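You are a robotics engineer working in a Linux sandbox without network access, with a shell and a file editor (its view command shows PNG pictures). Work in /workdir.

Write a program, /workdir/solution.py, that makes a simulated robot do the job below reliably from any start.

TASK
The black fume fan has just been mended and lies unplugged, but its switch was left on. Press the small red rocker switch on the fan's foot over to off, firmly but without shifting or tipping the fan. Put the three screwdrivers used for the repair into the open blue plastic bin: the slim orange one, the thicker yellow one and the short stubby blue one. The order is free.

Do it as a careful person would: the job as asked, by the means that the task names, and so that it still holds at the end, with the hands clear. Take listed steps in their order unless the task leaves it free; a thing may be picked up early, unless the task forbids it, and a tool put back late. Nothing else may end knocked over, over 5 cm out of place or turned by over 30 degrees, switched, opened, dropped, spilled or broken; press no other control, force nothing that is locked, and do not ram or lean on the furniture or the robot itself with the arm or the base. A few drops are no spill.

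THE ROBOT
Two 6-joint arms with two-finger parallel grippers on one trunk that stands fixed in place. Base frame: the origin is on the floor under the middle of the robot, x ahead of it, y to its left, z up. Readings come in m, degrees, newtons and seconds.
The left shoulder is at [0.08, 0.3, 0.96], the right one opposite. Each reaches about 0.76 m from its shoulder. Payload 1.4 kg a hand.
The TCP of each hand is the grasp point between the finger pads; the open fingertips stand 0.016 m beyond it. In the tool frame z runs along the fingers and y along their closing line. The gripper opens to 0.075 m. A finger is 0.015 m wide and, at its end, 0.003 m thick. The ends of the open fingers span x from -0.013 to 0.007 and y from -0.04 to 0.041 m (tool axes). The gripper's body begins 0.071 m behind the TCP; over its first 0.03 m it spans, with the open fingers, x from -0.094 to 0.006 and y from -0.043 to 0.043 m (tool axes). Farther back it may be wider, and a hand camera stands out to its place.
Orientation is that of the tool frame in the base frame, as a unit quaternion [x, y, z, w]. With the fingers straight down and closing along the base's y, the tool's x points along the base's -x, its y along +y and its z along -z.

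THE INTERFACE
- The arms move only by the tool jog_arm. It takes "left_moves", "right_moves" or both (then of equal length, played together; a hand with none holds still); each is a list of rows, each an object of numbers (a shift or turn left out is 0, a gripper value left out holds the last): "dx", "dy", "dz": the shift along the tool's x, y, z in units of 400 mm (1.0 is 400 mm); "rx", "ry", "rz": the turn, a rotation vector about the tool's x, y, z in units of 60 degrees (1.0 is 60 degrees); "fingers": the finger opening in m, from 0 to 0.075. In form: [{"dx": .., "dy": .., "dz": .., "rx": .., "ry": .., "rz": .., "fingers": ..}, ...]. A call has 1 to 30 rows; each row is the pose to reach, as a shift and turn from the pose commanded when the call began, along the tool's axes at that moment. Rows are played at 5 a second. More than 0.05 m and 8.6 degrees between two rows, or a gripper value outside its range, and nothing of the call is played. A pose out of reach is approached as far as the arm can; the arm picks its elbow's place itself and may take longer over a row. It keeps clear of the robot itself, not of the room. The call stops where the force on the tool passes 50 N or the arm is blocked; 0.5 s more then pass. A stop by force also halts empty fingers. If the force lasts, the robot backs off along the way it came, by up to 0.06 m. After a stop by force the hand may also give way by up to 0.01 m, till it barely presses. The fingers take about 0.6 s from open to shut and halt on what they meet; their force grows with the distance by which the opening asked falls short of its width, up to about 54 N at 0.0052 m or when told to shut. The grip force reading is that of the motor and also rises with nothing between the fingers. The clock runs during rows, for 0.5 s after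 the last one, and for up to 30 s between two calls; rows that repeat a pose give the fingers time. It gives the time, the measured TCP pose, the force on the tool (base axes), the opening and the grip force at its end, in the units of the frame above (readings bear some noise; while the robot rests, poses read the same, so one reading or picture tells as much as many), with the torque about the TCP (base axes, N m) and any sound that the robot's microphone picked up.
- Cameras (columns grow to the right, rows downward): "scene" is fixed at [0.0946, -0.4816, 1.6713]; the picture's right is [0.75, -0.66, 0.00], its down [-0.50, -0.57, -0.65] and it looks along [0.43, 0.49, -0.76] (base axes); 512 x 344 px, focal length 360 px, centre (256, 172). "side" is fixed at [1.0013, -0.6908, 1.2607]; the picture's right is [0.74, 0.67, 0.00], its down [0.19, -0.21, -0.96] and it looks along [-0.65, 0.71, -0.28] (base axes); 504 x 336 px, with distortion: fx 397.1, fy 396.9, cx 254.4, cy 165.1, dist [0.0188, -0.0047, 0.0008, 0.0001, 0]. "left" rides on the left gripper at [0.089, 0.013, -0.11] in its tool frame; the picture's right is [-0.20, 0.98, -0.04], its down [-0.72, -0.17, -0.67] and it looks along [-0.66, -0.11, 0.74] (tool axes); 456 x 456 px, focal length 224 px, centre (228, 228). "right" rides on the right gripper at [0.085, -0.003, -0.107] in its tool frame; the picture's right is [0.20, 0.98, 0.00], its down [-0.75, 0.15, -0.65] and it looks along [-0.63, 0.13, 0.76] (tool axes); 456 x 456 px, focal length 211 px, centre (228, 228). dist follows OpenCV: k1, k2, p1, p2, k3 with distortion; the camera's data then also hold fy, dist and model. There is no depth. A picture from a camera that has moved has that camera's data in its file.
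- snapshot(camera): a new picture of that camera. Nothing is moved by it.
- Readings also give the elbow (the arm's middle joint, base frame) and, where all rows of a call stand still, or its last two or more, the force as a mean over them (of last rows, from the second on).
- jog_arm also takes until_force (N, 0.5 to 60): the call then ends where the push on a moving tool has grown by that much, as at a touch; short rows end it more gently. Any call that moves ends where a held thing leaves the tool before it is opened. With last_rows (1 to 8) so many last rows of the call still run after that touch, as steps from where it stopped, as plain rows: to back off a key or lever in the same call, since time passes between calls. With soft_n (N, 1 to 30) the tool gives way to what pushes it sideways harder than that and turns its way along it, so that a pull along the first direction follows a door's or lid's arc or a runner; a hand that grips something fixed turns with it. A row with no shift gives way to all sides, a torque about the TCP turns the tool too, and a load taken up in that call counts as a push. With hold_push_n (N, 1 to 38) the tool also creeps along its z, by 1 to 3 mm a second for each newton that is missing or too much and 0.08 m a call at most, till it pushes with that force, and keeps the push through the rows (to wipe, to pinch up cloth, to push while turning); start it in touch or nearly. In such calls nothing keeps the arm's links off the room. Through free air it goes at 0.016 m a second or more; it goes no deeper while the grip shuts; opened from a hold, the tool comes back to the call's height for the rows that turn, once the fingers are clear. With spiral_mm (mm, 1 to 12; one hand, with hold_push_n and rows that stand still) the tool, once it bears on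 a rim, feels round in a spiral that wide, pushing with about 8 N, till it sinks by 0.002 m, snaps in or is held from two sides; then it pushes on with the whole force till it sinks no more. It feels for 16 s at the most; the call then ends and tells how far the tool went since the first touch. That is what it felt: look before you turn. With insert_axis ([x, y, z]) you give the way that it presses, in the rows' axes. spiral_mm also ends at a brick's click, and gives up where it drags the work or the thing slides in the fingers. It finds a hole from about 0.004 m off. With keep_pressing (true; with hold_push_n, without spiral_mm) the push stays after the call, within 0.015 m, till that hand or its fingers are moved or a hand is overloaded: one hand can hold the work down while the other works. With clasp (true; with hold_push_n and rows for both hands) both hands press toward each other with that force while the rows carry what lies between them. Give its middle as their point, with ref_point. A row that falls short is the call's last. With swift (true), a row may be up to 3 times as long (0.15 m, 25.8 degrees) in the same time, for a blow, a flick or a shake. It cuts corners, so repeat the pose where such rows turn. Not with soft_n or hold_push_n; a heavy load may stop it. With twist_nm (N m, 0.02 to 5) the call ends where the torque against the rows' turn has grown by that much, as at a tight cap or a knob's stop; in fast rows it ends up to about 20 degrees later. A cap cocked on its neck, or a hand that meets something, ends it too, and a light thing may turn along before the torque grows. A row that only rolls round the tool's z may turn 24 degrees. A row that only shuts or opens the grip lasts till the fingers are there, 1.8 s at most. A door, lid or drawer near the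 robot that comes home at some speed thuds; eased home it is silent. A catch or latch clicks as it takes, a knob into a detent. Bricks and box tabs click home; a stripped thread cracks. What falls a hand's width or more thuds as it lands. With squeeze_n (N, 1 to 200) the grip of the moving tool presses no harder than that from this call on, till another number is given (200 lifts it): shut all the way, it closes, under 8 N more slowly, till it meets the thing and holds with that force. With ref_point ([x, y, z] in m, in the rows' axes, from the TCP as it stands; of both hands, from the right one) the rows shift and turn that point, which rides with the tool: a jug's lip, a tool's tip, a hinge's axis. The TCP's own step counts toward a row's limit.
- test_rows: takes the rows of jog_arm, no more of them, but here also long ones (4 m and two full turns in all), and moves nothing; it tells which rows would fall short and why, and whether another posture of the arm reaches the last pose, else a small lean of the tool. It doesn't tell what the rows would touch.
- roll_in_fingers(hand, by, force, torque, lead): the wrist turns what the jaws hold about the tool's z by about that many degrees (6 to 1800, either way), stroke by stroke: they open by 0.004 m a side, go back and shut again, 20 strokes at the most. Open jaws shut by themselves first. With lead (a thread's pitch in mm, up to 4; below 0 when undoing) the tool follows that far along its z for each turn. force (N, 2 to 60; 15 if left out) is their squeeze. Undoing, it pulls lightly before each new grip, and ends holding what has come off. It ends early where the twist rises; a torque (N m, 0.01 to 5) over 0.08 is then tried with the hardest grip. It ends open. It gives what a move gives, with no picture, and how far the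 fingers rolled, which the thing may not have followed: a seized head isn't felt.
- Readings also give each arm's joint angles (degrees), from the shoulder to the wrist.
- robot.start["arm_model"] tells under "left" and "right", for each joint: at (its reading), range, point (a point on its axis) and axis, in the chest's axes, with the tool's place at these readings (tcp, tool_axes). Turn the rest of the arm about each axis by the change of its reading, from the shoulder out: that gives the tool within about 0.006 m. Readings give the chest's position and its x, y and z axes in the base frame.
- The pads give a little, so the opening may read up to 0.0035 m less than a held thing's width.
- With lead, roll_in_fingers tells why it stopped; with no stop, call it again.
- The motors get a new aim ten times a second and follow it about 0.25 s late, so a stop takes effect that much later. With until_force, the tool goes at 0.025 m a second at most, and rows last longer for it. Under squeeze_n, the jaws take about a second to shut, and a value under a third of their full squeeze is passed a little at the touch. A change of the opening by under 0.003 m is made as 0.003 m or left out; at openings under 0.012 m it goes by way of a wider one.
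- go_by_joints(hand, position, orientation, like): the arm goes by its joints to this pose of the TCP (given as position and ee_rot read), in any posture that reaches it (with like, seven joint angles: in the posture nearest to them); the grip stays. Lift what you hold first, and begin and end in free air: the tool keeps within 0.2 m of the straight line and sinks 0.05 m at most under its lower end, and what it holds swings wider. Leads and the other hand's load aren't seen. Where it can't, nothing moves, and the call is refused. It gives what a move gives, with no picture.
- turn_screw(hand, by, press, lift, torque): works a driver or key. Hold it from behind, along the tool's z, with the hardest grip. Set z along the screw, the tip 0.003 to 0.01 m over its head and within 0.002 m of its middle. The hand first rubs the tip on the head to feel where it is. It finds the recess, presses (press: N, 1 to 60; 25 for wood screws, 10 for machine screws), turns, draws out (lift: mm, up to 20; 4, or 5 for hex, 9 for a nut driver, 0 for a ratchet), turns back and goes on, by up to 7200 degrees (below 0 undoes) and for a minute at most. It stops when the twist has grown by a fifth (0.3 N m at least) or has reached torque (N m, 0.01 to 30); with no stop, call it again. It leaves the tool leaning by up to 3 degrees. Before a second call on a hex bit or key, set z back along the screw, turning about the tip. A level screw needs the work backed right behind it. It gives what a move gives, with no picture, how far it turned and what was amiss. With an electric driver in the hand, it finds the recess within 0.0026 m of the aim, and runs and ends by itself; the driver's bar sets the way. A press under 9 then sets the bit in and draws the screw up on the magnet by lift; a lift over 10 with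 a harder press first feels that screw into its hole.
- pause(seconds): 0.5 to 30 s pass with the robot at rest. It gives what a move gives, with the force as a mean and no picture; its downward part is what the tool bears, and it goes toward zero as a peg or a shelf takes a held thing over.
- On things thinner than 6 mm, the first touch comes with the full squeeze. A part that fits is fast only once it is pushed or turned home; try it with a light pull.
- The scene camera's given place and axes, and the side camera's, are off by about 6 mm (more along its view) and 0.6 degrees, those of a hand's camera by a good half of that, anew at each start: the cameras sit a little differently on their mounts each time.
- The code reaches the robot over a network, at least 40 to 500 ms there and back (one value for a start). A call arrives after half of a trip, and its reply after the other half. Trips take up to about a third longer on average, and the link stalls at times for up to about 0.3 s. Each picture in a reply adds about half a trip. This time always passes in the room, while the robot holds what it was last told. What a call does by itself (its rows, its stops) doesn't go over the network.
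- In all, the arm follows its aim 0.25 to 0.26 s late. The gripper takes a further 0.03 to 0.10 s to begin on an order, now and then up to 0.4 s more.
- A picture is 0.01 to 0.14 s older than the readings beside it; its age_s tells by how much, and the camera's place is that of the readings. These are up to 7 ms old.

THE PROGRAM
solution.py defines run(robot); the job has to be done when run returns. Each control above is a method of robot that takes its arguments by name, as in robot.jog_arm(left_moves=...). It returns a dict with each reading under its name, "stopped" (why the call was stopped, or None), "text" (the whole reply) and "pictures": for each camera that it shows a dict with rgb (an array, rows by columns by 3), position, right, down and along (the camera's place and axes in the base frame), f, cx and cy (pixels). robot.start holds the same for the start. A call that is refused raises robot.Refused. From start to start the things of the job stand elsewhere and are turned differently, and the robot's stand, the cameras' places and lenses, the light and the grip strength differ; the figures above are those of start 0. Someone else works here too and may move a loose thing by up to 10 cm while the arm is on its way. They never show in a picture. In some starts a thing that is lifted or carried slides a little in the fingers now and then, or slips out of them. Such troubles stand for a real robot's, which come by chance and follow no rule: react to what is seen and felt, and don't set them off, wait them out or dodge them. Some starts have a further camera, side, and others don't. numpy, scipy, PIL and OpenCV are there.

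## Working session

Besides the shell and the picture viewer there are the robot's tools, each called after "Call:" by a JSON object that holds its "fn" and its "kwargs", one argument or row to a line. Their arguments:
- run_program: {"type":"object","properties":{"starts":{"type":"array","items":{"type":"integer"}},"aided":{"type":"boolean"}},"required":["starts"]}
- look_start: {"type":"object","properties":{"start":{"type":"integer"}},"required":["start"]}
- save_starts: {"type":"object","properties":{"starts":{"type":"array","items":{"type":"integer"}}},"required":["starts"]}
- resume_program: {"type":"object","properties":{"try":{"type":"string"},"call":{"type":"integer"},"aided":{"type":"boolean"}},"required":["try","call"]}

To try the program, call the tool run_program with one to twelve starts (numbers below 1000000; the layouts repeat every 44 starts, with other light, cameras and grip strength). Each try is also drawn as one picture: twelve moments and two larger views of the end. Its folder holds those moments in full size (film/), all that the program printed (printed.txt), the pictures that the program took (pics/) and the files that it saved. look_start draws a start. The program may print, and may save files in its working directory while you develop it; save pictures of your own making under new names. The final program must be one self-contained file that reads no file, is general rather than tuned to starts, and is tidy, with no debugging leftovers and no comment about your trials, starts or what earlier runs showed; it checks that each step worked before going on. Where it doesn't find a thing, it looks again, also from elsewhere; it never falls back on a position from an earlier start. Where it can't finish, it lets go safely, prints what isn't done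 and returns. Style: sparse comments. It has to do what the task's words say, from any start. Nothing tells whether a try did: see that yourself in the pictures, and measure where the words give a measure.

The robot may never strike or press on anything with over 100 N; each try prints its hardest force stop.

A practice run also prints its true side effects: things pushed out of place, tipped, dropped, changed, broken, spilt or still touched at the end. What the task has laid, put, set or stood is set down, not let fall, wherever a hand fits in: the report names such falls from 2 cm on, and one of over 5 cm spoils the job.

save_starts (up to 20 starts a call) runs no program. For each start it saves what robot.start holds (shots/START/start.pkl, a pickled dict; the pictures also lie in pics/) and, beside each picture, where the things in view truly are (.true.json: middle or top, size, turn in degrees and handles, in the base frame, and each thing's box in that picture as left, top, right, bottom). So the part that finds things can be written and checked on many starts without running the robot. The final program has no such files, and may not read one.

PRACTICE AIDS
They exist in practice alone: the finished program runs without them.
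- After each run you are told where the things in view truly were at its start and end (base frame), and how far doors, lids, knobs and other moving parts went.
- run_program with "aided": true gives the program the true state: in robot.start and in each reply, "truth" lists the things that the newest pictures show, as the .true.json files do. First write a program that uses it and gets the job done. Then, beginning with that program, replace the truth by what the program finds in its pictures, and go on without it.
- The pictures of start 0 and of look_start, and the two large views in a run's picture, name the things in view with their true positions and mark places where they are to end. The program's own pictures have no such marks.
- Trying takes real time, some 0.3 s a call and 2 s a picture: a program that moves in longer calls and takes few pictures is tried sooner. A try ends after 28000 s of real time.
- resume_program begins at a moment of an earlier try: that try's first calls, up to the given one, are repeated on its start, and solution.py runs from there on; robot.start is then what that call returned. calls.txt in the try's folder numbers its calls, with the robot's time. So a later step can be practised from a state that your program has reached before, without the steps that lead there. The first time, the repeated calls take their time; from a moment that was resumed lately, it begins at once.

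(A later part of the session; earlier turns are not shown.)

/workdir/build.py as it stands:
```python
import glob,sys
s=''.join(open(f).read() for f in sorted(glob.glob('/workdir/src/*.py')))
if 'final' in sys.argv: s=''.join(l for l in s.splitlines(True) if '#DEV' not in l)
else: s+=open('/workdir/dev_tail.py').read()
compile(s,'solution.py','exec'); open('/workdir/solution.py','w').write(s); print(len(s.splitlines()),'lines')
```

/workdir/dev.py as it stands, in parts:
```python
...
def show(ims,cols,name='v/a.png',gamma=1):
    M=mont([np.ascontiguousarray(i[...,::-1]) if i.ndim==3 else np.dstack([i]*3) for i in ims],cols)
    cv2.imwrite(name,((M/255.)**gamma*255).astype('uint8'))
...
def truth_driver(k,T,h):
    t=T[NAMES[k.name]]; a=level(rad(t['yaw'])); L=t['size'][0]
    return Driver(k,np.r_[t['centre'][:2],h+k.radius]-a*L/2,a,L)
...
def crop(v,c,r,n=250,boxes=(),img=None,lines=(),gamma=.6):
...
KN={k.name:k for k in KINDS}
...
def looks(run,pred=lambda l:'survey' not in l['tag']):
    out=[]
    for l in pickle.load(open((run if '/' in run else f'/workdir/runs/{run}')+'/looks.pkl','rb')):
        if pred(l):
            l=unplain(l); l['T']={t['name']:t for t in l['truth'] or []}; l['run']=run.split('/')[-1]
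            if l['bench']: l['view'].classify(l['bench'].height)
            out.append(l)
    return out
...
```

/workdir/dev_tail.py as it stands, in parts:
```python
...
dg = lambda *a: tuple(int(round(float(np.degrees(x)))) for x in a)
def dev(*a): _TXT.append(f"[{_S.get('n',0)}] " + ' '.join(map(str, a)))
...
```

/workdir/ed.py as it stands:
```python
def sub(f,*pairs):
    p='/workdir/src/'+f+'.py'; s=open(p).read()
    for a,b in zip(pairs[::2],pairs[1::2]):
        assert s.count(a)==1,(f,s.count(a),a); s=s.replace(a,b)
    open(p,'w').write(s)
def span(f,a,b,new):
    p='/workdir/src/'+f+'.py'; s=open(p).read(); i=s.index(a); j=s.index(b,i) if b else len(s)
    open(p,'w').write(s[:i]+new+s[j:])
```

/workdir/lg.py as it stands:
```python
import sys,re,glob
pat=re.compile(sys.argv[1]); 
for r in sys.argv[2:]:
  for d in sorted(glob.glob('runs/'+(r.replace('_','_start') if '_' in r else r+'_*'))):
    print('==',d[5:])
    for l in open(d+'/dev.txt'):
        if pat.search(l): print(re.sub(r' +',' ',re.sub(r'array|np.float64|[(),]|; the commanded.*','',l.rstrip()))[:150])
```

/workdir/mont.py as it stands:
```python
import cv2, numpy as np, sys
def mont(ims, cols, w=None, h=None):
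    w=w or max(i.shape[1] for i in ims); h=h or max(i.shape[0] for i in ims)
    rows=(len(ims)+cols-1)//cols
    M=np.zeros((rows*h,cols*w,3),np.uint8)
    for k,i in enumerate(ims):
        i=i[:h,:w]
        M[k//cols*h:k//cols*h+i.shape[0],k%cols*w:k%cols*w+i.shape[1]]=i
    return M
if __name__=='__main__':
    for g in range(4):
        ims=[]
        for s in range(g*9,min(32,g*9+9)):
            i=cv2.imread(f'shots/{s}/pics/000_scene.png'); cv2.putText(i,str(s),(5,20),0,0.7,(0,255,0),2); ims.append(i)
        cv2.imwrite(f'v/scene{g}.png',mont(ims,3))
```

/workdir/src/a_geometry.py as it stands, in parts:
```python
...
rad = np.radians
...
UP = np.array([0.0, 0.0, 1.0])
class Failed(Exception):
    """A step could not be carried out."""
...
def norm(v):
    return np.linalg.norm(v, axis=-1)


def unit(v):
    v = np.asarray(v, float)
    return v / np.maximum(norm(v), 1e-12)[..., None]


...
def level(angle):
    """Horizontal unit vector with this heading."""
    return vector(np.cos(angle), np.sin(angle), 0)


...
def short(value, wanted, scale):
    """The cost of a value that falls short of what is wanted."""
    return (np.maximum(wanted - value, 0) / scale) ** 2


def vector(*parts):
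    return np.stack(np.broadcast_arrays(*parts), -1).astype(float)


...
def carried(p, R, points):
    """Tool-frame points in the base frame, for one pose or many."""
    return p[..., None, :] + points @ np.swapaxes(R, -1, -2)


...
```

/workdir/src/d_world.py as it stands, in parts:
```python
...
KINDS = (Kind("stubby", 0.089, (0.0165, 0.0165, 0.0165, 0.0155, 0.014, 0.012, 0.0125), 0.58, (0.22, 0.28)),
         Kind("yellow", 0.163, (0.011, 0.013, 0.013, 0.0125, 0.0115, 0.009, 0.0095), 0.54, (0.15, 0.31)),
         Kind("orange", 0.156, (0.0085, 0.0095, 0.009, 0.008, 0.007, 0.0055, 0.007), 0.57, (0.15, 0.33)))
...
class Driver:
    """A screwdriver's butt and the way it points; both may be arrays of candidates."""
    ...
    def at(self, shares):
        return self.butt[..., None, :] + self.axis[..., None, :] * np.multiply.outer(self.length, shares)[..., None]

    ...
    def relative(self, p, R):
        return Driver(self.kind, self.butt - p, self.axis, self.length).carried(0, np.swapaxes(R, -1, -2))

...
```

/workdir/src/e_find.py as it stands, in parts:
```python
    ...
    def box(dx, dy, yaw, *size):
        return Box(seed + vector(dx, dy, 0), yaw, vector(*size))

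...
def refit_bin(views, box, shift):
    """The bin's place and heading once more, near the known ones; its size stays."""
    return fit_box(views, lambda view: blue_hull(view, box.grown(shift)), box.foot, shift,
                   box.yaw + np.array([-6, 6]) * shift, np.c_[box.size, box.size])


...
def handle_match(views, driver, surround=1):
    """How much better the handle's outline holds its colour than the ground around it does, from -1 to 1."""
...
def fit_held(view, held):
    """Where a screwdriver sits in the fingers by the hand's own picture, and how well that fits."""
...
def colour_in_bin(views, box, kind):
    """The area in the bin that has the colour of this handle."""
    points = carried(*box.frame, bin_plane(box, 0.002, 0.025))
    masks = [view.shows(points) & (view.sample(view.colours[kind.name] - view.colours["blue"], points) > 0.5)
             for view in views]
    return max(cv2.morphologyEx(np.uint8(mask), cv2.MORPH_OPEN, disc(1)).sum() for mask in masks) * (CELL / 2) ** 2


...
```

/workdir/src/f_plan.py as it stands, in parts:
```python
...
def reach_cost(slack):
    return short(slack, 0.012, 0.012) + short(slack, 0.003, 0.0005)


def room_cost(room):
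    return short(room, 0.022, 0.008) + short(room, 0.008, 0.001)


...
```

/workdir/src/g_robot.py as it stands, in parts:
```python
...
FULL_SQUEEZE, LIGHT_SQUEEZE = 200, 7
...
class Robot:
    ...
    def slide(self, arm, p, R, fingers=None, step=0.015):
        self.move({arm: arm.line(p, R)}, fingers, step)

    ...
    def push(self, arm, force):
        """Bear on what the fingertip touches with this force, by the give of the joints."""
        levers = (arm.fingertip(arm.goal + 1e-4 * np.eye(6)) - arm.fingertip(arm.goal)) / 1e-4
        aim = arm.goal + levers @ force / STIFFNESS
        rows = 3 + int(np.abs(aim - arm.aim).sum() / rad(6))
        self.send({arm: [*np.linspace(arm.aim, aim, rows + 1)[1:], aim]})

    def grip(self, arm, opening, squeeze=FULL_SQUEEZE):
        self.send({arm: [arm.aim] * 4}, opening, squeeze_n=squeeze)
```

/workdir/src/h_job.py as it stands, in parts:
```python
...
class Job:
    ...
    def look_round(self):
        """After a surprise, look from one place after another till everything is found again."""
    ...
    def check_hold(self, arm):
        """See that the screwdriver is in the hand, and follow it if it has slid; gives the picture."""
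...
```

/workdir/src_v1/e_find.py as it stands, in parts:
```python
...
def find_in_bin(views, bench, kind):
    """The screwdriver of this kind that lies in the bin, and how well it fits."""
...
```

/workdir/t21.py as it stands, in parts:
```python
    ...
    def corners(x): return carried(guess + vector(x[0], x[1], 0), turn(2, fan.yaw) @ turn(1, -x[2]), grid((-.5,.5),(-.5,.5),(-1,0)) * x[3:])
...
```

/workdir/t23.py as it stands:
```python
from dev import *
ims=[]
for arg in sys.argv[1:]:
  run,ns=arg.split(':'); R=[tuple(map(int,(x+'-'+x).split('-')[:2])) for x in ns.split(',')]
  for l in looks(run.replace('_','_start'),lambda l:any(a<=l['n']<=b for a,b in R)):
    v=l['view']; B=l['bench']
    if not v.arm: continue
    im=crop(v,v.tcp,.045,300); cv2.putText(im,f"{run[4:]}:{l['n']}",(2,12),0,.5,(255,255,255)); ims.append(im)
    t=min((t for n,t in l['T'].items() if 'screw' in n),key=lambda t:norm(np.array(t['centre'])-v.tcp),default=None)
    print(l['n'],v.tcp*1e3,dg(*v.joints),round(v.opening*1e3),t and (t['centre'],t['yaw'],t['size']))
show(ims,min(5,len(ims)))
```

```bash
cd /workdir && python - <<'E'
from ed import sub, span
sub('h_job',"""        self.decoys = []
""","""        self.decoys = []
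        self.colour_before = {}
""",
"""        views = self.look_into_bin()
        for kind in missing:
            driver, match = find_in_bin(views, bench, kind)
            dev('  in bin?', kind.name, round(match, 2))  #DEV
            if match > 0.45:
                bench.stowed[kind] = driver.relative(*bench.bin.frame)

    def look_into_bin(self):
""","""        for kind in self.look_into_bin() & missing:
            bench.stowed[kind] = Driver(kind, vector(-kind.length / 2, 0, 0.025), level(0), kind.length)

    def look_into_bin(self):
        \"\"\"Place the bin and its knobs from close by; gives the kinds of screwdriver that are seen in it.\"\"\"
""",
"""            dev('knobs', len(bench.knobs))  #DEV
        return views
""","""            dev('knobs', len(bench.knobs))  #DEV
        areas = {kind: colour_in_bin(views, bench.bin, kind) for kind in KINDS}
        self.colour_before = areas | self.colour_before | {kind: areas[kind] for kind in bench.lying}
        dev('  areas', [round(1e6 * (areas[kind] - self.colour_before[kind])) for kind in KINDS])  #DEV
        return {kind for kind in KINDS if areas[kind] > self.colour_before[kind] + 0.00025}
""",
"bench, missing = self.bench, []","bench, missing = self.bench, set()","missing.append(kind)","missing.add(kind)",
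"""        robot.slide(arm, p + (rise - 0.003) * UP, R)
        robot.grip(arm, 0, LIGHT_SQUEEZE)
""","""        arm.goal = arm.joints
        robot.push(arm, -3 * UP)
        robot.grip(arm, 0, LIGHT_SQUEEZE)
""",
"""        held, match = fit_held(view, arm.held)
        before = handle_match([view], arm.held.carried(view.tcp, view.tool))
        dev('  hold', round(arm.opening * 1e3, 1), round(before, 2), round(match, 2), fit_held.dbg * (1e3, 1e3, 57.3))  #DEV
        if match > max(0.75, before + 0.12):
            arm.held = held
""","""        dev('  hold', round(arm.opening * 1e3, 1), round(handle_match([view], arm.held.carried(view.tcp, view.tool), 0), 2))  #DEV
        if handle_match([view], arm.held.carried(view.tcp, view.tool), surround=0) < 0.6:
            held, match = fit_held(view, arm.held)
            dev('  SLID?', round(match, 2), fit_held.dbg * (1e3, 1e3, 57.3))  #DEV
            if match > 0.85:
                arm.held = held
""",
"""            box, filled = refit_bin([self.check_hold(arm)], bench.bin, 0.025)
            dev('  bin', (box.foot - bench.bin.foot)[:2] * 1e3, dg(box.yaw - bench.bin.yaw), round(filled, 2))  #DEV
""","""            _, filled = refit_bin([self.check_hold(arm)], bench.bin, 0.005)
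            dev('  bin', round(filled, 2))  #DEV
""",
"if bin_checked or (filled > 0.75 and norm(box.corners() - bench.bin.corners()).max() < 0.02):","if bin_checked or filled > 0.92:",
"""        bench, kind = self.bench, laid.kind
        bench.stowed[kind] = laid.relative(*bench.bin.frame)
        driver, match = find_in_bin(self.look_into_bin(), bench, kind)
        dev('  stowed', kind.name, round(match, 2), (driver.handle - laid.handle) * 1e3)  #DEV
""","""        \"\"\"A screwdriver that was let go in the bin counts as stowed if it shows there, or nowhere else.\"\"\"
        bench, kind = self.bench, laid.kind
        place = laid.relative(*bench.bin.frame)
        if kind not in self.look_into_bin():
            self.look_round()
            if kind in bench.lying:
                raise Failed(f"the {kind.name} screwdriver did not stay in the bin")
        bench.stowed[kind] = place
""")
sub('g_robot',"""        paths, goals = {}, {arm: np.atleast_2d(way)[-1] for arm, way in ways.items()}
        for arm, way in ways.items():
""","""        paths, goals = {}, {arm: np.atleast_2d(way)[-1] for arm, way in ways.items()}
        for arm, way in ways.items():
            if np.abs(arm.aim - arm.goal).max() > rad(1.6):
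                self.push(arm, np.zeros(3))
""","step=0.035):","step=0.03):")
sub('h_job',"        robot.push(arm, 0 * UP)\n","")
sub('f_plan',"""        return (reach_cost(np.minimum(slack, slack_above)) + room_cost(room) + off_grip + (self.pivot / rad(35)) ** 2
""","""        off_grip += short(kind.radius, (2 * kind.radius + 0.008) * np.abs(np.sin(self.roll)), 0.001)
        return (reach_cost(np.minimum(slack, slack_above)) + room_cost(room) + off_grip + (self.pivot / rad(35)) ** 2
""")
E
python build.py
```

```text
1780 lines
```

```bash
cd /workdir && python - <<'E'
from ed import sub, span
sub('g_robot',"turns / rad(6)) + 1e-9)]","turns / rad(5.5)) + 1e-9)]",
"count = int(np.ceil(max(length for _, length in paths.values())))","count = 2 + int(max(length for _, length in paths.values()))",
"q = path(np.arange(1, count + 1) / count)","q = path(np.linspace(0, 1, count))")
E
python build.py
```

```text
1780 lines
```

Call:
{"fn": "run_program", "kwargs": {
  "starts": [11,2,3,4,5,10,21,27],
  "aided": true
}}

```text
start 11: the program ran to its end; ended at 775 s after 357 calls; force stops 0; side effects: none; picture: runs/021_start11/film.png
truly, at the start (base frame, m): fume fan switch middle [0.573, 0.146, 0.783], turned to 12.0 degrees (shut -12.0, open 12.0); fume fan middle [0.607, 0.191, 0.831], turned -88.0 degrees; flat screwdriver middle [0.787, 0.003, 0.763], turned 10.0 degrees; knob bin middle [0.58, -0.38, 0.811], turned -3.0 degrees; stubby screwdriver middle [0.512, 0.052, 0.771], turned 33.0 degrees; cross-head screwdriver middle [0.634, -0.096, 0.767], turned 2.0 degrees; barrel knob middle [0.547, -0.368, 0.766], turned -81.0 degrees; skirted knob middle [0.544, -0.403, 0.766], turned 138.0 degrees; dome knob middle [0.579, -0.362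, 0.769], turned -34.0 degrees; dome knob middle [0.539, -0.44, 0.769], turned -3.0 degrees; barrel knob middle [0.58, -0.402, 0.766], turned -175.0 degrees; fan rotor middle [0.607, 0.191, 0.838], turned to 0.0 degrees (shut 0.0, open 360.0); fume fan plug middle [0.622, 0.315, 0.777], turned -89.0 degrees; dome knob middle [0.612, -0.412, 0.769], turned -128.0 degrees; fume fan cord middle [0.653, 0.247, 0.799]; black test lead middle [0.75, -0.154, 0.784]
truly, at the end (base frame, m): fume fan switch middle [0.574, 0.146, 0.783], turned to -12.0 degrees (shut -12.0, open 12.0); fume fan middle [0.607, 0.191, 0.831], turned -88.0 degrees; flat screwdriver middle [0.797, -0.001, 0.763], turned 8.0 degrees; knob bin middle [0.576, -0.379, 0.811], turned -2.0 degrees; stubby screwdriver middle [0.593, -0.34, 0.774], turned -92.0 degrees; cross-head screwdriver middle [0.538, -0.381, 0.783], turned -87.0 degrees; barrel knob middle [0.546, -0.375, 0.766], turned -89.0 degrees; dome knob middle [0.574, -0.36, 0.769], turned -33.0 degrees; barrel knob middle [0.577, -0.401, 0.766], turned -174.0 degrees
truly, parts that move: fume fan switch turns from -12 (shut) to 12 (open) degrees: 12 at the start, -12 to 12 on the way, -12 at the end; fan rotor turns from 0 (shut) to 360 (open) degrees: 0 at the start, 0 to 0 on the way, 0 at the end; range dial turns from 0 (shut) to 240 (open) degrees: 0 at the start, 0 to 0 on the way, 0 at the end
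Not done: put the orange screwdriver into the bin (the orange screwdriver is not between the fingers).

start 2: the program ran to its end; ended at 345 s after 164 calls; force stops 0; side effects: none; picture: runs/021_start2/film.png
truly, at the start (base frame, m): fume fan switch middle [0.601, 0.139, 0.754], turned to 12.0 degrees (shut -12.0, open 12.0); fume fan middle [0.631, 0.185, 0.801], turned -87.0 degrees; flat screwdriver middle [0.53, -0.069, 0.735], turned -113.0 degrees; knob bin middle [0.583, -0.29, 0.783], turned 156.0 degrees; stubby screwdriver middle [0.615, -0.01, 0.743], turned -82.0 degrees; cross-head screwdriver middle [0.678, -0.105, 0.741], turned 3.0 degrees; fan rotor middle [0.631, 0.185, 0.807], turned to 0.0 degrees (shut 0.0, open 360.0); dome knob middle [0.567, -0.25, 0.741], turned 31.0 degrees; barrel knob middle [0.584, -0.211, 0.738], turned -110.0 degrees
truly, at the end (base frame, m): fume fan switch middle [0.601, 0.139, 0.754], turned to -12.0 degrees (shut -12.0, open 12.0); fume fan middle [0.631, 0.185, 0.801], turned -87.0 degrees; flat screwdriver middle [0.598, -0.288, 0.746], turned -119.0 degrees; knob bin middle [0.583, -0.29, 0.783], turned 156.0 degrees; stubby screwdriver middle [0.591, -0.329, 0.747], turned 73.0 degrees; cross-head screwdriver middle [0.571, -0.311, 0.755], turned 61.0 degrees
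truly, parts that move: fume fan switch turns from -12 (shut) to 12 (open) degrees: 12 at the start, -12 to 12 on the way, -12 at the end; fan rotor turns from 0 (shut) to 360 (open) degrees: 0 at the start, 0 to 0 on the way, 0 at the end; range dial turns from 0 (shut) to 240 (open) degrees: 0 at the start, 0 to 0 on the way, 0 at the end; zero knob turns from -120 (shut) to 120 (open) degrees: -0 at the start, -0 to -0 on the way, -0 at the end

start 3: the program ran to its end; ended at 446 s after 205 calls; force stops 0; side effects: none; picture: runs/021_start3/film.png
truly, at the start (base frame, m): fume fan switch middle [0.564, 0.163, 0.824], turned to 12.0 degrees (shut -12.0, open 12.0); fume fan middle [0.606, 0.204, 0.87], turned -101.0 degrees; flat screwdriver middle [0.734, 0.055, 0.805], turned 58.0 degrees; knob bin middle [0.548, -0.244, 0.856], turned -179.0 degrees; stubby screwdriver middle [0.51, -0.003, 0.813], turned 112.0 degrees; cross-head screwdriver middle [0.673, -0.08, 0.812], turned 0.0 degrees; barrel knob middle [0.514, -0.174, 0.808], turned -85.0 degrees; skirted knob middle [0.543, -0.178, 0.809], turned -132.0 degrees; fan rotor middle [0.606, 0.204, 0.876], turned to 0.0 degrees (shut 0.0, open 360.0); dome knob middle [0.584, -0.183, 0.811], turned -179.0 degrees; fume fan cord middle [0.649, 0.298, 0.822]; fume fan plug middle [0.654, 0.336, 0.816], turned -88.0 degrees; roll of copper tape middle [0.766, 0.198, 0.823], turned -90.0 degrees; black test lead middle [0.779, -0.11, 0.831]; red test lead middle [0.81, -0.175, 0.841]
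truly, at the end (base frame, m): fume fan switch middle [0.565, 0.163, 0.824], turned to -12.0 degrees (shut -12.0, open 12.0); fume fan middle [0.606, 0.204, 0.87], turned -101.0 degrees; flat screwdriver middle [0.53, -0.253, 0.809], turned -93.0 degrees; knob bin middle [0.547, -0.245, 0.856], turned -179.0 degrees; stubby screwdriver middle [0.568, -0.289, 0.817], turned 90.0 degrees; cross-head screwdriver middle [0.582, -0.241, 0.816], turned -81.0 degrees; dome knob middle [0.549, -0.262, 0.811], turned 150.0 degrees; barrel knob middle [0.557, -0.224, 0.808], turned 9.0 degrees; fan rotor middle [0.606, 0.204, 0.876], turned to 0.0 degrees (shut 0.0, open 360.0); barrel knob middle [0.583, -0.256, 0.808], turned 101.0 degrees; skirted knob middle [0.552, -0.176, 0.809], turned -132.0 degrees
truly, parts that move: fume fan switch turns from -12 (shut) to 12 (open) degrees: 12 at the start, -12 to 12 on the way, -12 at the end; fan rotor turns from 0 (shut) to 360 (open) degrees: 0 at the start, 0 to 0 on the way, 0 at the end; range dial turns from 0 (shut) to 240 (open) degrees: 0 at the start, 0 to 0 on the way, 0 at the end

start 4: the program ran to its end; ended at 433 s after 207 calls; force stops 0; side effects: none; picture: runs/021_start4/film.png
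truly, at the start (base frame, m): fume fan switch middle [0.556, 0.147, 0.799], turned to 12.0 degrees (shut -12.0, open 12.0); fume fan middle [0.593, 0.195, 0.848], turned -92.0 degrees; flat screwdriver middle [0.452, 0.058, 0.779], turned 84.0 degrees; knob bin middle [0.47, -0.37, 0.829], turned -14.0 degrees; stubby screwdriver middle [0.619, 0.071, 0.787], turned -20.0 degrees; cross-head screwdriver middle [0.612, -0.1, 0.782], turned -2.0 degrees; barrel knob middle [0.44, -0.353, 0.782], turned -92.0 degrees; skirted knob middle [0.431, -0.385, 0.782], turned 127.0 degrees; dome knob middle [0.419, -0.42, 0.784], turned -14.0 degrees; dome knob middle [0.472, -0.352, 0.784], turned -45.0 degrees; barrel knob middle [0.465, -0.391, 0.782], turned 174.0 degrees; fan rotor middle [0.593, 0.195, 0.854], turned to -0.0 degrees (shut 0.0, open 360.0); skirted knob middle [0.457, -0.435, 0.782], turned 33.0 degrees; fume fan plug middle [0.615, 0.318, 0.793], turned -92.0 degrees; fume fan cord middle [0.643, 0.251, 0.817]; roll of copper tape middle [0.754, 0.142, 0.795], turned -75.0 degrees
truly, at the end (base frame, m): fume fan switch middle [0.557, 0.147, 0.799], turned to -12.0 degrees (shut -12.0, open 12.0); fume fan middle [0.593, 0.195, 0.848], turned -92.0 degrees; flat screwdriver middle [0.448, -0.378, 0.794], turned 83.0 degrees; knob bin middle [0.468, -0.368, 0.829], turned -14.0 degrees; stubby screwdriver middle [0.499, -0.34, 0.791], turned -105.0 degrees; cross-head screwdriver middle [0.453, -0.358, 0.785], turned -104.0 degrees; dome knob middle [0.418, -0.419, 0.784], turned -14.0 degrees; skirted knob middle [0.43, -0.384, 0.782], turned 127.0 degrees; barrel knob middle [0.435, -0.351, 0.782], turned -90.0 degrees; barrel knob middle [0.465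, -0.39, 0.782], turned 174.0 degrees; dome knob middle [0.474, -0.353, 0.784], turned -45.0 degrees; skirted knob middle [0.459, -0.435, 0.782], turned 35.0 degrees; dome knob middle [0.493, -0.405, 0.784], turned -139.0 degrees; barrel knob middle [0.483, -0.445, 0.782], turned 80.0 degrees; skirted knob middle [0.506, -0.361, 0.782], turned 2.0 degrees; fan rotor middle [0.593, 0.195, 0.854], turned to -0.0 degrees (shut 0.0, open 360.0)
truly, parts that move: fume fan switch turns from -12 (shut) to 12 (open) degrees: 12 at the start, -12 to 12 on the way, -12 at the end; fan rotor turns from 0 (shut) to 360 (open) degrees: -0 at the start, -0 to -0 on the way, -0 at the end; range dial turns from 0 (shut) to 240 (open) degrees: 0 at the start, 0 to 0 on the way, 0 at the end

start 5: the program ran to its end; ended at 459 s after 223 calls; force stops 0; side effects: none; picture: runs/021_start5/film.png
truly, at the start (base frame, m): fume fan switch middle [0.615, 0.118, 0.874], turned to 12.0 degrees (shut -12.0, open 12.0); fume fan middle [0.648, 0.163, 0.919], turned -90.0 degrees; flat screwdriver middle [0.671, -0.038, 0.857], turned 7.0 degrees; knob bin middle [0.562, -0.308, 0.908], turned -83.0 degrees; stubby screwdriver middle [0.53, -0.051, 0.866], turned -66.0 degrees; cross-head screwdriver middle [0.673, -0.139, 0.864], turned 0.0 degrees; skirted knob middle [0.496, -0.32, 0.86], turned -36.0 degrees; dome knob middle [0.498, -0.279, 0.863], turned -83.0 degrees; skirted knob middle [0.534, -0.277, 0.86], turned 58.0 degrees; barrel knob middle [0.541, -0.312, 0.859], turned 105.0 degrees; barrel knob middle [0.568, -0.275, 0.859], turned -161.0 degrees; fume fan plug middle [0.651, 0.284, 0.867], turned -93.0 degrees; dome knob middle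 [0.579, -0.305, 0.863], turned -114.0 degrees; fan rotor middle [0.648, 0.163, 0.925], turned to -0.0 degrees (shut 0.0, open 360.0); fume fan cord middle [0.701, 0.228, 0.903]; roll of copper tape middle [0.789, 0.119, 0.876], turned -121.0 degrees
truly, at the end (base frame, m): fume fan switch middle [0.616, 0.118, 0.874], turned to -12.0 degrees (shut -12.0, open 12.0); fume fan middle [0.648, 0.163, 0.919], turned -90.0 degrees; flat screwdriver middle [0.566, -0.31, 0.878], turned 25.0 degrees; knob bin middle [0.562, -0.308, 0.908], turned -83.0 degrees; stubby screwdriver middle [0.599, -0.286, 0.87], turned -172.0 degrees; cross-head screwdriver middle [0.555, -0.297, 0.875], turned 3.0 degrees; skirted knob middle [0.497, -0.321, 0.86], turned -41.0 degrees; dome knob middle [0.497, -0.274, 0.863], turned -83.0 degrees; skirted knob middle [0.534, -0.277, 0.86], turned 58.0 degrees; barrel knob middle [0.561, -0.322, 0.859], turned 108.0 degrees; barrel knob middle [0.567, -0.274, 0.859], turned -161.0 degrees; dome knob middle [0.579, -0.305, 0.863], turned -114.0 degrees
truly, parts that move: fume fan switch turns from -12 (shut) to 12 (open) degrees: 12 at the start, -12 to 12 on the way, -12 at the end; fan rotor turns from 0 (shut) to 360 (open) degrees: -0 at the start, -0 to -0 on the way, -0 at the end; range dial turns from 0 (shut) to 240 (open) degrees: 0 at the start, 0 to 0 on the way, 0 at the end

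start 10: the program ran to its end; ended at 522 s after 250 calls; force stops 0; side effects: flat screwdriver was let fall 4 cm into its place; picture: runs/021_start10/film.png
truly, at the start (base frame, m): fume fan switch middle [0.594, 0.153, 0.858], turned to 12.0 degrees (shut -12.0, open 12.0); fume fan middle [0.625, 0.202, 0.909], turned -82.0 degrees; flat screwdriver middle [0.529, 0.049, 0.837], turned -119.0 degrees; knob bin middle [0.641, -0.324, 0.887], turned -14.0 degrees; stubby screwdriver middle [0.511, 0.161, 0.846], turned -83.0 degrees; cross-head screwdriver middle [0.71, -0.05, 0.844], turned 7.0 degrees; dome knob middle [0.591, -0.372, 0.842], turned -14.0 degrees; skirted knob middle [0.603, -0.339, 0.84], turned 127.0 degrees; barrel knob middle [0.612, -0.307, 0.84], turned -92.0 degrees; fume fan plug middle [0.639, 0.326, 0.848], turned -87.0 degrees; fume fan cord middle [0.641, 0.288, 0.862]; barrel knob middle [0.637, -0.345, 0.84], turned 174.0 degrees; fan rotor middle [0.625, 0.202, 0.916], turned to -0.0 degrees (shut 0.0, open 360.0); dome knob middle [0.644, -0.307, 0.842], turned -45.0 degrees; skirted knob middle [0.629, -0.388, 0.84], turned 33.0 degrees; dome knob middle [0.666, -0.36, 0.842], turned -139.0 degrees
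truly, at the end (base frame, m): fume fan switch middle [0.595, 0.154, 0.858], turned to -12.0 degrees (shut -12.0, open 12.0); fume fan middle [0.625, 0.202, 0.909], turned -82.0 degrees; knob bin middle [0.641, -0.325, 0.887], turned -15.0 degrees; stubby screwdriver middle [0.666, -0.281, 0.849], turned -113.0 degrees; cross-head screwdriver middle [0.647, -0.342, 0.849], turned -139.0 degrees; dome knob middle [0.59, -0.373, 0.842], turned -16.0 degrees; skirted knob middle [0.602, -0.339, 0.84], turned 126.0 degrees; fan rotor middle [0.625, 0.202, 0.916], turned to -0.0 degrees (shut 0.0, open 360.0); barrel knob middle [0.612, -0.308, 0.84], turned -93.0 degrees; fume fan plug middle [0.639, 0.326, 0.848], turned -87.0 degrees; fume fan cord middle [0.641, 0.288, 0.862]; skirted knob middle [0.628, -0.389, 0.84], turned 32.0 degrees; barrel knob middle [0.633, -0.348, 0.84], turned 173.0 degrees
truly, parts that move: fume fan switch turns from -12 (shut) to 12 (open) degrees: 12 at the start, -12 to 12 on the way, -12 at the end; fan rotor turns from 0 (shut) to 360 (open) degrees: -0 at the start, -0 to -0 on the way, -0 at the end

start 21: the program ran to its end; ended at 495 s after 251 calls; force stops 0; side effects: none; picture: runs/021_start21/film.png
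truly, at the start (base frame, m): fume fan switch middle [0.625, 0.212, 0.768], turned to 12.0 degrees (shut -12.0, open 12.0); fume fan middle [0.654, 0.26, 0.813], turned -86.0 degrees; flat screwdriver middle [0.5, 0.032, 0.751], turned -124.0 degrees; knob bin middle [0.613, -0.277, 0.796], turned 7.0 degrees; stubby screwdriver middle [0.663, 0.132, 0.76], turned -19.0 degrees; cross-head screwdriver middle [0.703, -0.032, 0.757], turned 4.0 degrees; skirted knob middle [0.583, -0.305, 0.754], turned 148.0 degrees; barrel knob middle [0.58, -0.271, 0.753], turned -71.0 degrees; dome knob middle [0.585, -0.343, 0.756], turned 7.0 degrees; dome knob middle [0.609, -0.259, 0.756], turned -24.0 degrees; barrel knob middle [0.616, -0.299, 0.753], turned -165.0 degrees; skirted knob middle [0.624, -0.344, 0.754], turned 54.0 degrees; fan rotor middle [0.654, 0.26, 0.819], turned to 0.0 degrees (shut 0.0, open 360.0); dome knob middle [0.648, -0.303, 0.756], turned -118.0 degrees; skirted knob middle [0.644, -0.256, 0.754], turned 23.0 degrees; barrel knob middle [0.652, -0.345, 0.753], turned 101.0 degrees
truly, at the end (base frame, m): fume fan middle [0.654, 0.26, 0.813], turned -86.0 degrees; flat screwdriver middle [0.627, -0.283, 0.772], turned 106.0 degrees; knob bin middle [0.612, -0.276, 0.796], turned 7.0 degrees; stubby screwdriver middle [0.632, -0.239, 0.763], turned -83.0 degrees; cross-head screwdriver middle [0.627, -0.271, 0.765], turned -51.0 degrees
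truly, parts that move: fume fan switch turns from -12 (shut) to 12 (open) degrees: 12 at the start, -12 to 12 on the way, -12 at the end; fan rotor turns from 0 (shut) to 360 (open) degrees: 0 at the start, -0.1 to 0 on the way, -0.1 at the end

start 27: the program ran to its end; ended at 464 s after 215 calls; force stops 0; side effects: none; picture: runs/021_start27/film.png
truly, at the start (base frame, m): fume fan switch middle [0.566, 0.112, 0.882], turned to 12.0 degrees (shut -12.0, open 12.0); fume fan middle [0.594, 0.164, 0.928], turned -85.0 degrees; flat screwdriver middle [0.486, -0.079, 0.864], turned 106.0 degrees; knob bin middle [0.526, -0.41, 0.917], turned 102.0 degrees; stubby screwdriver middle [0.566, 0.025, 0.873], turned -176.0 degrees; cross-head screwdriver middle [0.624, -0.107, 0.871], turned -2.0 degrees; fume fan plug middle [0.588, 0.288, 0.873], turned -75.0 degrees; skirted knob middle [0.504, -0.38, 0.868], turned 118.0 degrees; dome knob middle [0.51, -0.416, 0.872], turned 71.0 degrees; fume fan cord middle [0.632, 0.251, 0.909]; fan rotor middle [0.594, 0.164, 0.934], turned to 0.0 degrees (shut 0.0, open 360.0); dome knob middle [0.548, -0.373, 0.872], turned -23.0 degrees; barrel knob middle [0.524, -0.444, 0.868], turned 24.0 degrees; barrel knob middle [0.547, -0.405, 0.868], turned -70.0 degrees; skirted knob middle [0.557, -0.439, 0.868], turned -117.0 degrees; barrel knob middle [0.589, -0.365, 0.868], turned -164.0 degrees
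truly, at the end (base frame, m): fume fan switch middle [0.567, 0.112, 0.882], turned to -12.0 degrees (shut -12.0, open 12.0); fume fan middle [0.594, 0.164, 0.928], turned -85.0 degrees; flat screwdriver middle [0.523, -0.397, 0.875], turned 4.0 degrees; knob bin middle [0.526, -0.411, 0.917], turned 102.0 degrees; stubby screwdriver middle [0.569, -0.416, 0.878], turned -169.0 degrees; cross-head screwdriver middle [0.528, -0.427, 0.886], turned 21.0 degrees; skirted knob middle [0.503, -0.363, 0.868], turned 125.0 degrees; dome knob middle [0.509, -0.416, 0.872], turned 71.0 degrees; barrel knob middle [0.526, -0.445, 0.868], turned 23.0 degrees; dome knob middle [0.548, -0.373, 0.872], turned -23.0 degrees; barrel knob middle [0.547, -0.405, 0.868], turned -70.0 degrees; skirted knob middle [0.556, -0.439, 0.868], turned -117.0 degrees; barrel knob middle [0.588, -0.365, 0.868], turned -164.0 degrees; skirted knob middle [0.588, -0.389, 0.868], turned 145.0 degrees; dome knob middle [0.592, -0.436, 0.872], turned 101.0 degrees; fume fan plug middle [0.588, 0.288, 0.873], turned -75.0 degrees
truly, parts that move: fume fan switch turns from -12 (shut) to 12 (open) degrees: 12 at the start, -12 to 12 on the way, -12 at the end; fan rotor turns from 0 (shut) to 360 (open) degrees: 0 at the start, 0 to 0 on the way, 0 at the end
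```

```bash
cd /workdir && export OMP_NUM_THREADS=1; python lg.py 'FAIL|stopped|SLID|MOVED|reach' 021 | cut -c1-130; python lg.py '^(?!.*(lower|push))' 021_11 | sed -n '/orange direct/,$p' | head -34 | cut -c1-130;  python lg.py 'berth|down|areas|direct' 021_10 | cut -c1-130; python t23.py 021_11:$(python lg.py 'rise' 021_11 | tail -8 | head -5 | sed 's/\[\([0-9]*\)\].*/\1/' | paste -sd,)
```

```text
== 021_start10
[118] SLID? 0.5 [26.2 -2.3 -0.7]
[149] SLID? 0.78 [-7.5 8. 13.5]
== 021_start11
[47] FAILED the stubby screwdriver is not where it was
[122] SLID? 0.89 [-22. 5.1 32.8]
[193] FAILED the orange screwdriver is not between the fingers
[222] FAILED the orange screwdriver is not between the fingers
[251] FAILED the orange screwdriver is not between the fingers
[285] FAILED the orange screwdriver is not between the fingers
[314] FAILED the orange screwdriver is not between the fingers
[343] FAILED the orange screwdriver is not between the fingers
== 021_start2
== 021_start21
== 021_start27
== 021_start3
[186] SLID? 0.66 [-2.1 4.3 -1.4]
== 021_start4
== 021_start5
[203] SLID? 0.92 [-9.3 -3. 19.3]
[171] orange direct 3358.9 0.15 45 18 0 ideal 7.1 -15 0 easy right 14.6 0.12 52 -20 26
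[174] aim 0.87 [-7.6 -3.6 -0.5] -2 154
[178] aim 0.72 [-13. -8.3 7.5] 0 148
[183] touch 0.002 [0.5 0.6 4.3] [-7.7 -4.2 3. ]
[184] touch 0.007 [1.5 0.8 9. ] [-6.7 -2.8 4.6]
[185] rise 2.0 5.0
[185] aim 0.65 [9.8 5.8 3.5] 1 153
[189] touch 0.002 [1.2 0.7 4.8] [-1. -0.3 1.6]
[190] rise 2.8 7.8
[190] aim 0.76 [-5.1 -4. 4.4] -2 146
[192] grip 0.7 slack -18.2 miss [5.1 2.9 4.3] [-7.1 0.6 -8.8]
[193] FAILED the orange screwdriver is not between the fingers
[206] seen orange 0.58 [743. -8.] 8
[206] orange direct 4930.4 0.15 45 18 0 ideal 7.0 -4 0 easy right 18.2 0.10 53 -22 29
[208] aim 0.88 [-2.3 -1.1 -0.5] -2 149
[212] aim 0.74 [-13.1 -9.9 7.5] 0 140
[218] touch 0.002 [3.4 1.6 6.7] [-1.9 -0.7 2.4]
[219] rise 4.7 7.7
[219] aim 0.7 [2.7 1.7 6.3] 0 142
[221] grip 0.0 slack -18.6 miss [-0. -0.4 4.8] [ -6.3 -0.9 -10.6]
[222] FAILED the orange screwdriver is not between the fingers
[235] seen orange 0.59 [745. -10.] 11
[235] orange direct 5591.1 0.15 45 18 0 ideal 7.2 18 0 easy right 18.1 0.11 53 -23 29
[238] aim 0.88 [-4.8 -2. -0.5] -1 148
[242] aim 0.68 [-14.9 -10. 7.5] 0 142
[247] touch 0.002 [2.1 0.3 6.5] [-8.2 -4.2 2.4]
[248] rise 4.5 7.5
[248] aim 0.67 [4.1 1.8 6.1] 0 142
[250] grip 0.0 slack -18.8 miss [-2.9 -1. 4.8] [ -8.3 -1.1 -10.9]
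[251] FAILED the orange screwdriver is not between the fingers
[264] seen orange 0.59 [747. -9.] 11
[264] orange direct 6345.4 0.15 45 18 0 ideal 6.9 -5 0 easy right 20.1 0.09 53 -23 29
[266] aim 0.86 [-4. -2.2 -0.5] -1 151
[270] aim 0.65 [-10.8 -6.5 5.3] -1 141
== 021_start10
[45] areas [0 0 0]
[45] stubby direct 16.9 0.26 43 -18 180 ideal 22.2 35 180 easy left 0.0 0.26 0 0 180
[67] berth 13.9 -1.0 0.6 -14 11 17 -3
[77] areas [-36 0 0]
[78] berth 13.1 -1.0 0.6 -15 11 16 -0
[90] down -1 [-2.1 -0.3 -0.8] 35.1
[99] areas [788 0 0]
[99] yellow direct 67.3 0.15 44 16 0 ideal 22.5 45 180 easy right 1.5 0.15 42 2 1
[124] down 15 [-2.3 -2.7 2.1] 24.8
[128] yellow direct 24.8 0.16 39 -8 180 ideal 23.9 41 180 easy right 0.1 0.27 -6 3 -1
[145] berth 24.0 -0.8 0.5 -16 23 15 -9
[154] areas [412 1728 0]
[155] berth 24.0 -0.7 0.5 -18 23 14 -11
[169] down -2 [-2.5 -1. -2.4] 22.6
[178] areas [816 868 0]
[178] orange direct 35.1 0.29 37 -14 180 ideal 32.7 36 0 easy left 0.3 0.33 -7 5 -2
[199] berth 30.1 0.9 0.9 196 -22 -40 -2
[210] down 3 [ 1.3 -0.2 3.2] 16.9
[220] areas [680 840 188]
[249] areas [708 852 284]
185 [689.2 -20.9 782.7] (28, 79, 33, 12, 10, -14) 45 ([0.787, 0.003, 0.763], 10.0, [0.166, 0.022, 0.018])
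190 [697.9 -16.  785.3] (28, 82, 27, 12, 8, -15) 45 ([0.787, 0.003, 0.763], 10.0, [0.166, 0.022, 0.018])
219 [701.8 -22.3 785.9] (27, 81, 31, 9, 7, -19) 44 ([0.796, 0.001, 0.763], 10.0, [0.166, 0.022, 0.018])
248 [699.9 -26.7 785.7] (27, 79, 34, 9, 6, -19) 45 ([0.797, 0.002, 0.763], 12.0, [0.166, 0.022, 0.018])
276 [707.9 -20.8 786.7] (27, 83, 27, 10, 7, -19) 46 ([0.797, 0.002, 0.763], 12.0, [0.166, 0.022, 0.018])
```

View /workdir/v/a.png

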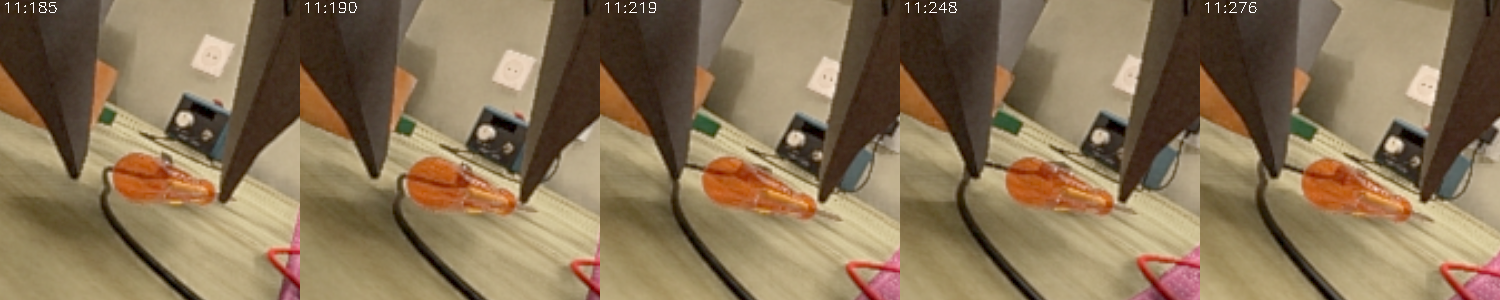

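```bash
cd /workdir && export OMP_NUM_THREADS=1; cat >> dev.py <<'E'
def rings(d):
    k=d.kind; e=.007/k.length; c=d.at(np.linspace(e,k.collar-e,7)); s=unit(np.cross(d.axis,UP)); u=np.cross(s,d.axis); a=np.linspace(0,2*np.pi,20)[:,None]
    return [c[i]+k.radii[i]*(np.cos(a)*s+np.sin(a)*u) for i in (1,6)]+[d.at([0,1])]
E
cat > t25.py <<'E'
from dev import *
ims=[]
for arg in sys.argv[1:]:
  run,ns=arg.split(':'); N=list(map(int,ns.split(',')))
  L=looks(run.replace('_','_start'),lambda l:l['n'] in N); k=KN['orange']
  for l in L:
    v=l['view']; B=l['bench']; d=B.lying[k]
    print(l['n'],'eye',v.eye*1e3,'tcp',v.tcp*1e3,'butt',d.butt*1e3,round(d.length*1e3),dg(*v.joints),dg(*v.arm.real.errors), 'true butt',truth_driver(k,l['T'],B.height).butt*1e3)
    ims.append(crop(v,d.at([.3])[0],.04,370,lines=rings(d)))
show(ims,4)
E
python t25.py 021_11:174,178,185,190 020_11:169,173,177 020_16:220
```

```text
174 eye [ 566.5 -111.2  852.5] tcp [668.5 -23.8 849.8] butt [695.8 -12.1 767. ] 159 (28, 60, 58, 1, 6, -19) (-1, 1, 0, 2, -1, -2, 3) true butt [705.3 -11.4 764. ]
178 eye [591.1 -94.1 806.9] tcp [698.2 -13.1 801.7] butt [689.3 -14.3 767. ] 154 (28, 80, 28, 13, 9, -17) (-1, 1, 0, 2, -1, -2, 3) true butt [705.3 -11.4 764. ]
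185 eye [579.1 -97.4 792.5] tcp [689.2 -20.9 782.7] butt [677.9 -22.5 767. ] 148 (28, 79, 33, 12, 10, -14) (-1, 1, 0, 2, -1, -2, 3) true butt [705.3 -11.4 764. ]
190 eye [589.3 -94.9 790.7] tcp [697.9 -16.  785.3] butt [686.5 -17.7 769. ] 153 (28, 82, 27, 12, 8, -15) (-1, 1, 0, 2, -1, -2, 3) true butt [705.3 -11.4 764. ]
169 eye [536.6 -44.6 851.2] tcp [669.9 -26.8 849.5] butt [691.6 -14.5 769. ] 161 (23, 61, 56, 5, 2, 33) (-1, 1, 0, 1, -1, -2, 3) true butt [705.3 -11.4 766. ]
173 eye [570.8 -29.4 805.3] tcp [704.3 -13.5 804.2] butt [693.4 -14.2 769. ] 156 (23, 81, 26, 14, 2, 33) (-1, 1, 0, 1, -1, -2, 3) true butt [705.3 -11.4 766. ]
177 eye [570.7 -29.1 788.9] tcp [704.3 -14.2 787.5] butt [693.6 -13.7 769. ] 150 (23, 82, 27, 11, 2, 34) (-1, 1, 0, 1, -1, -2, 3) true butt [705.3 -11.4 766. ]
220 eye [538.2  37.4 870.1] tcp [664.8  -1.5 856.4] butt [725.9 -15.3 851.5] 164 (-26, 70, 34, 26, -2, -13) (0, 1, 0, 0, -1, -2, 1) true butt [730.1 -14.4 848.5]
```

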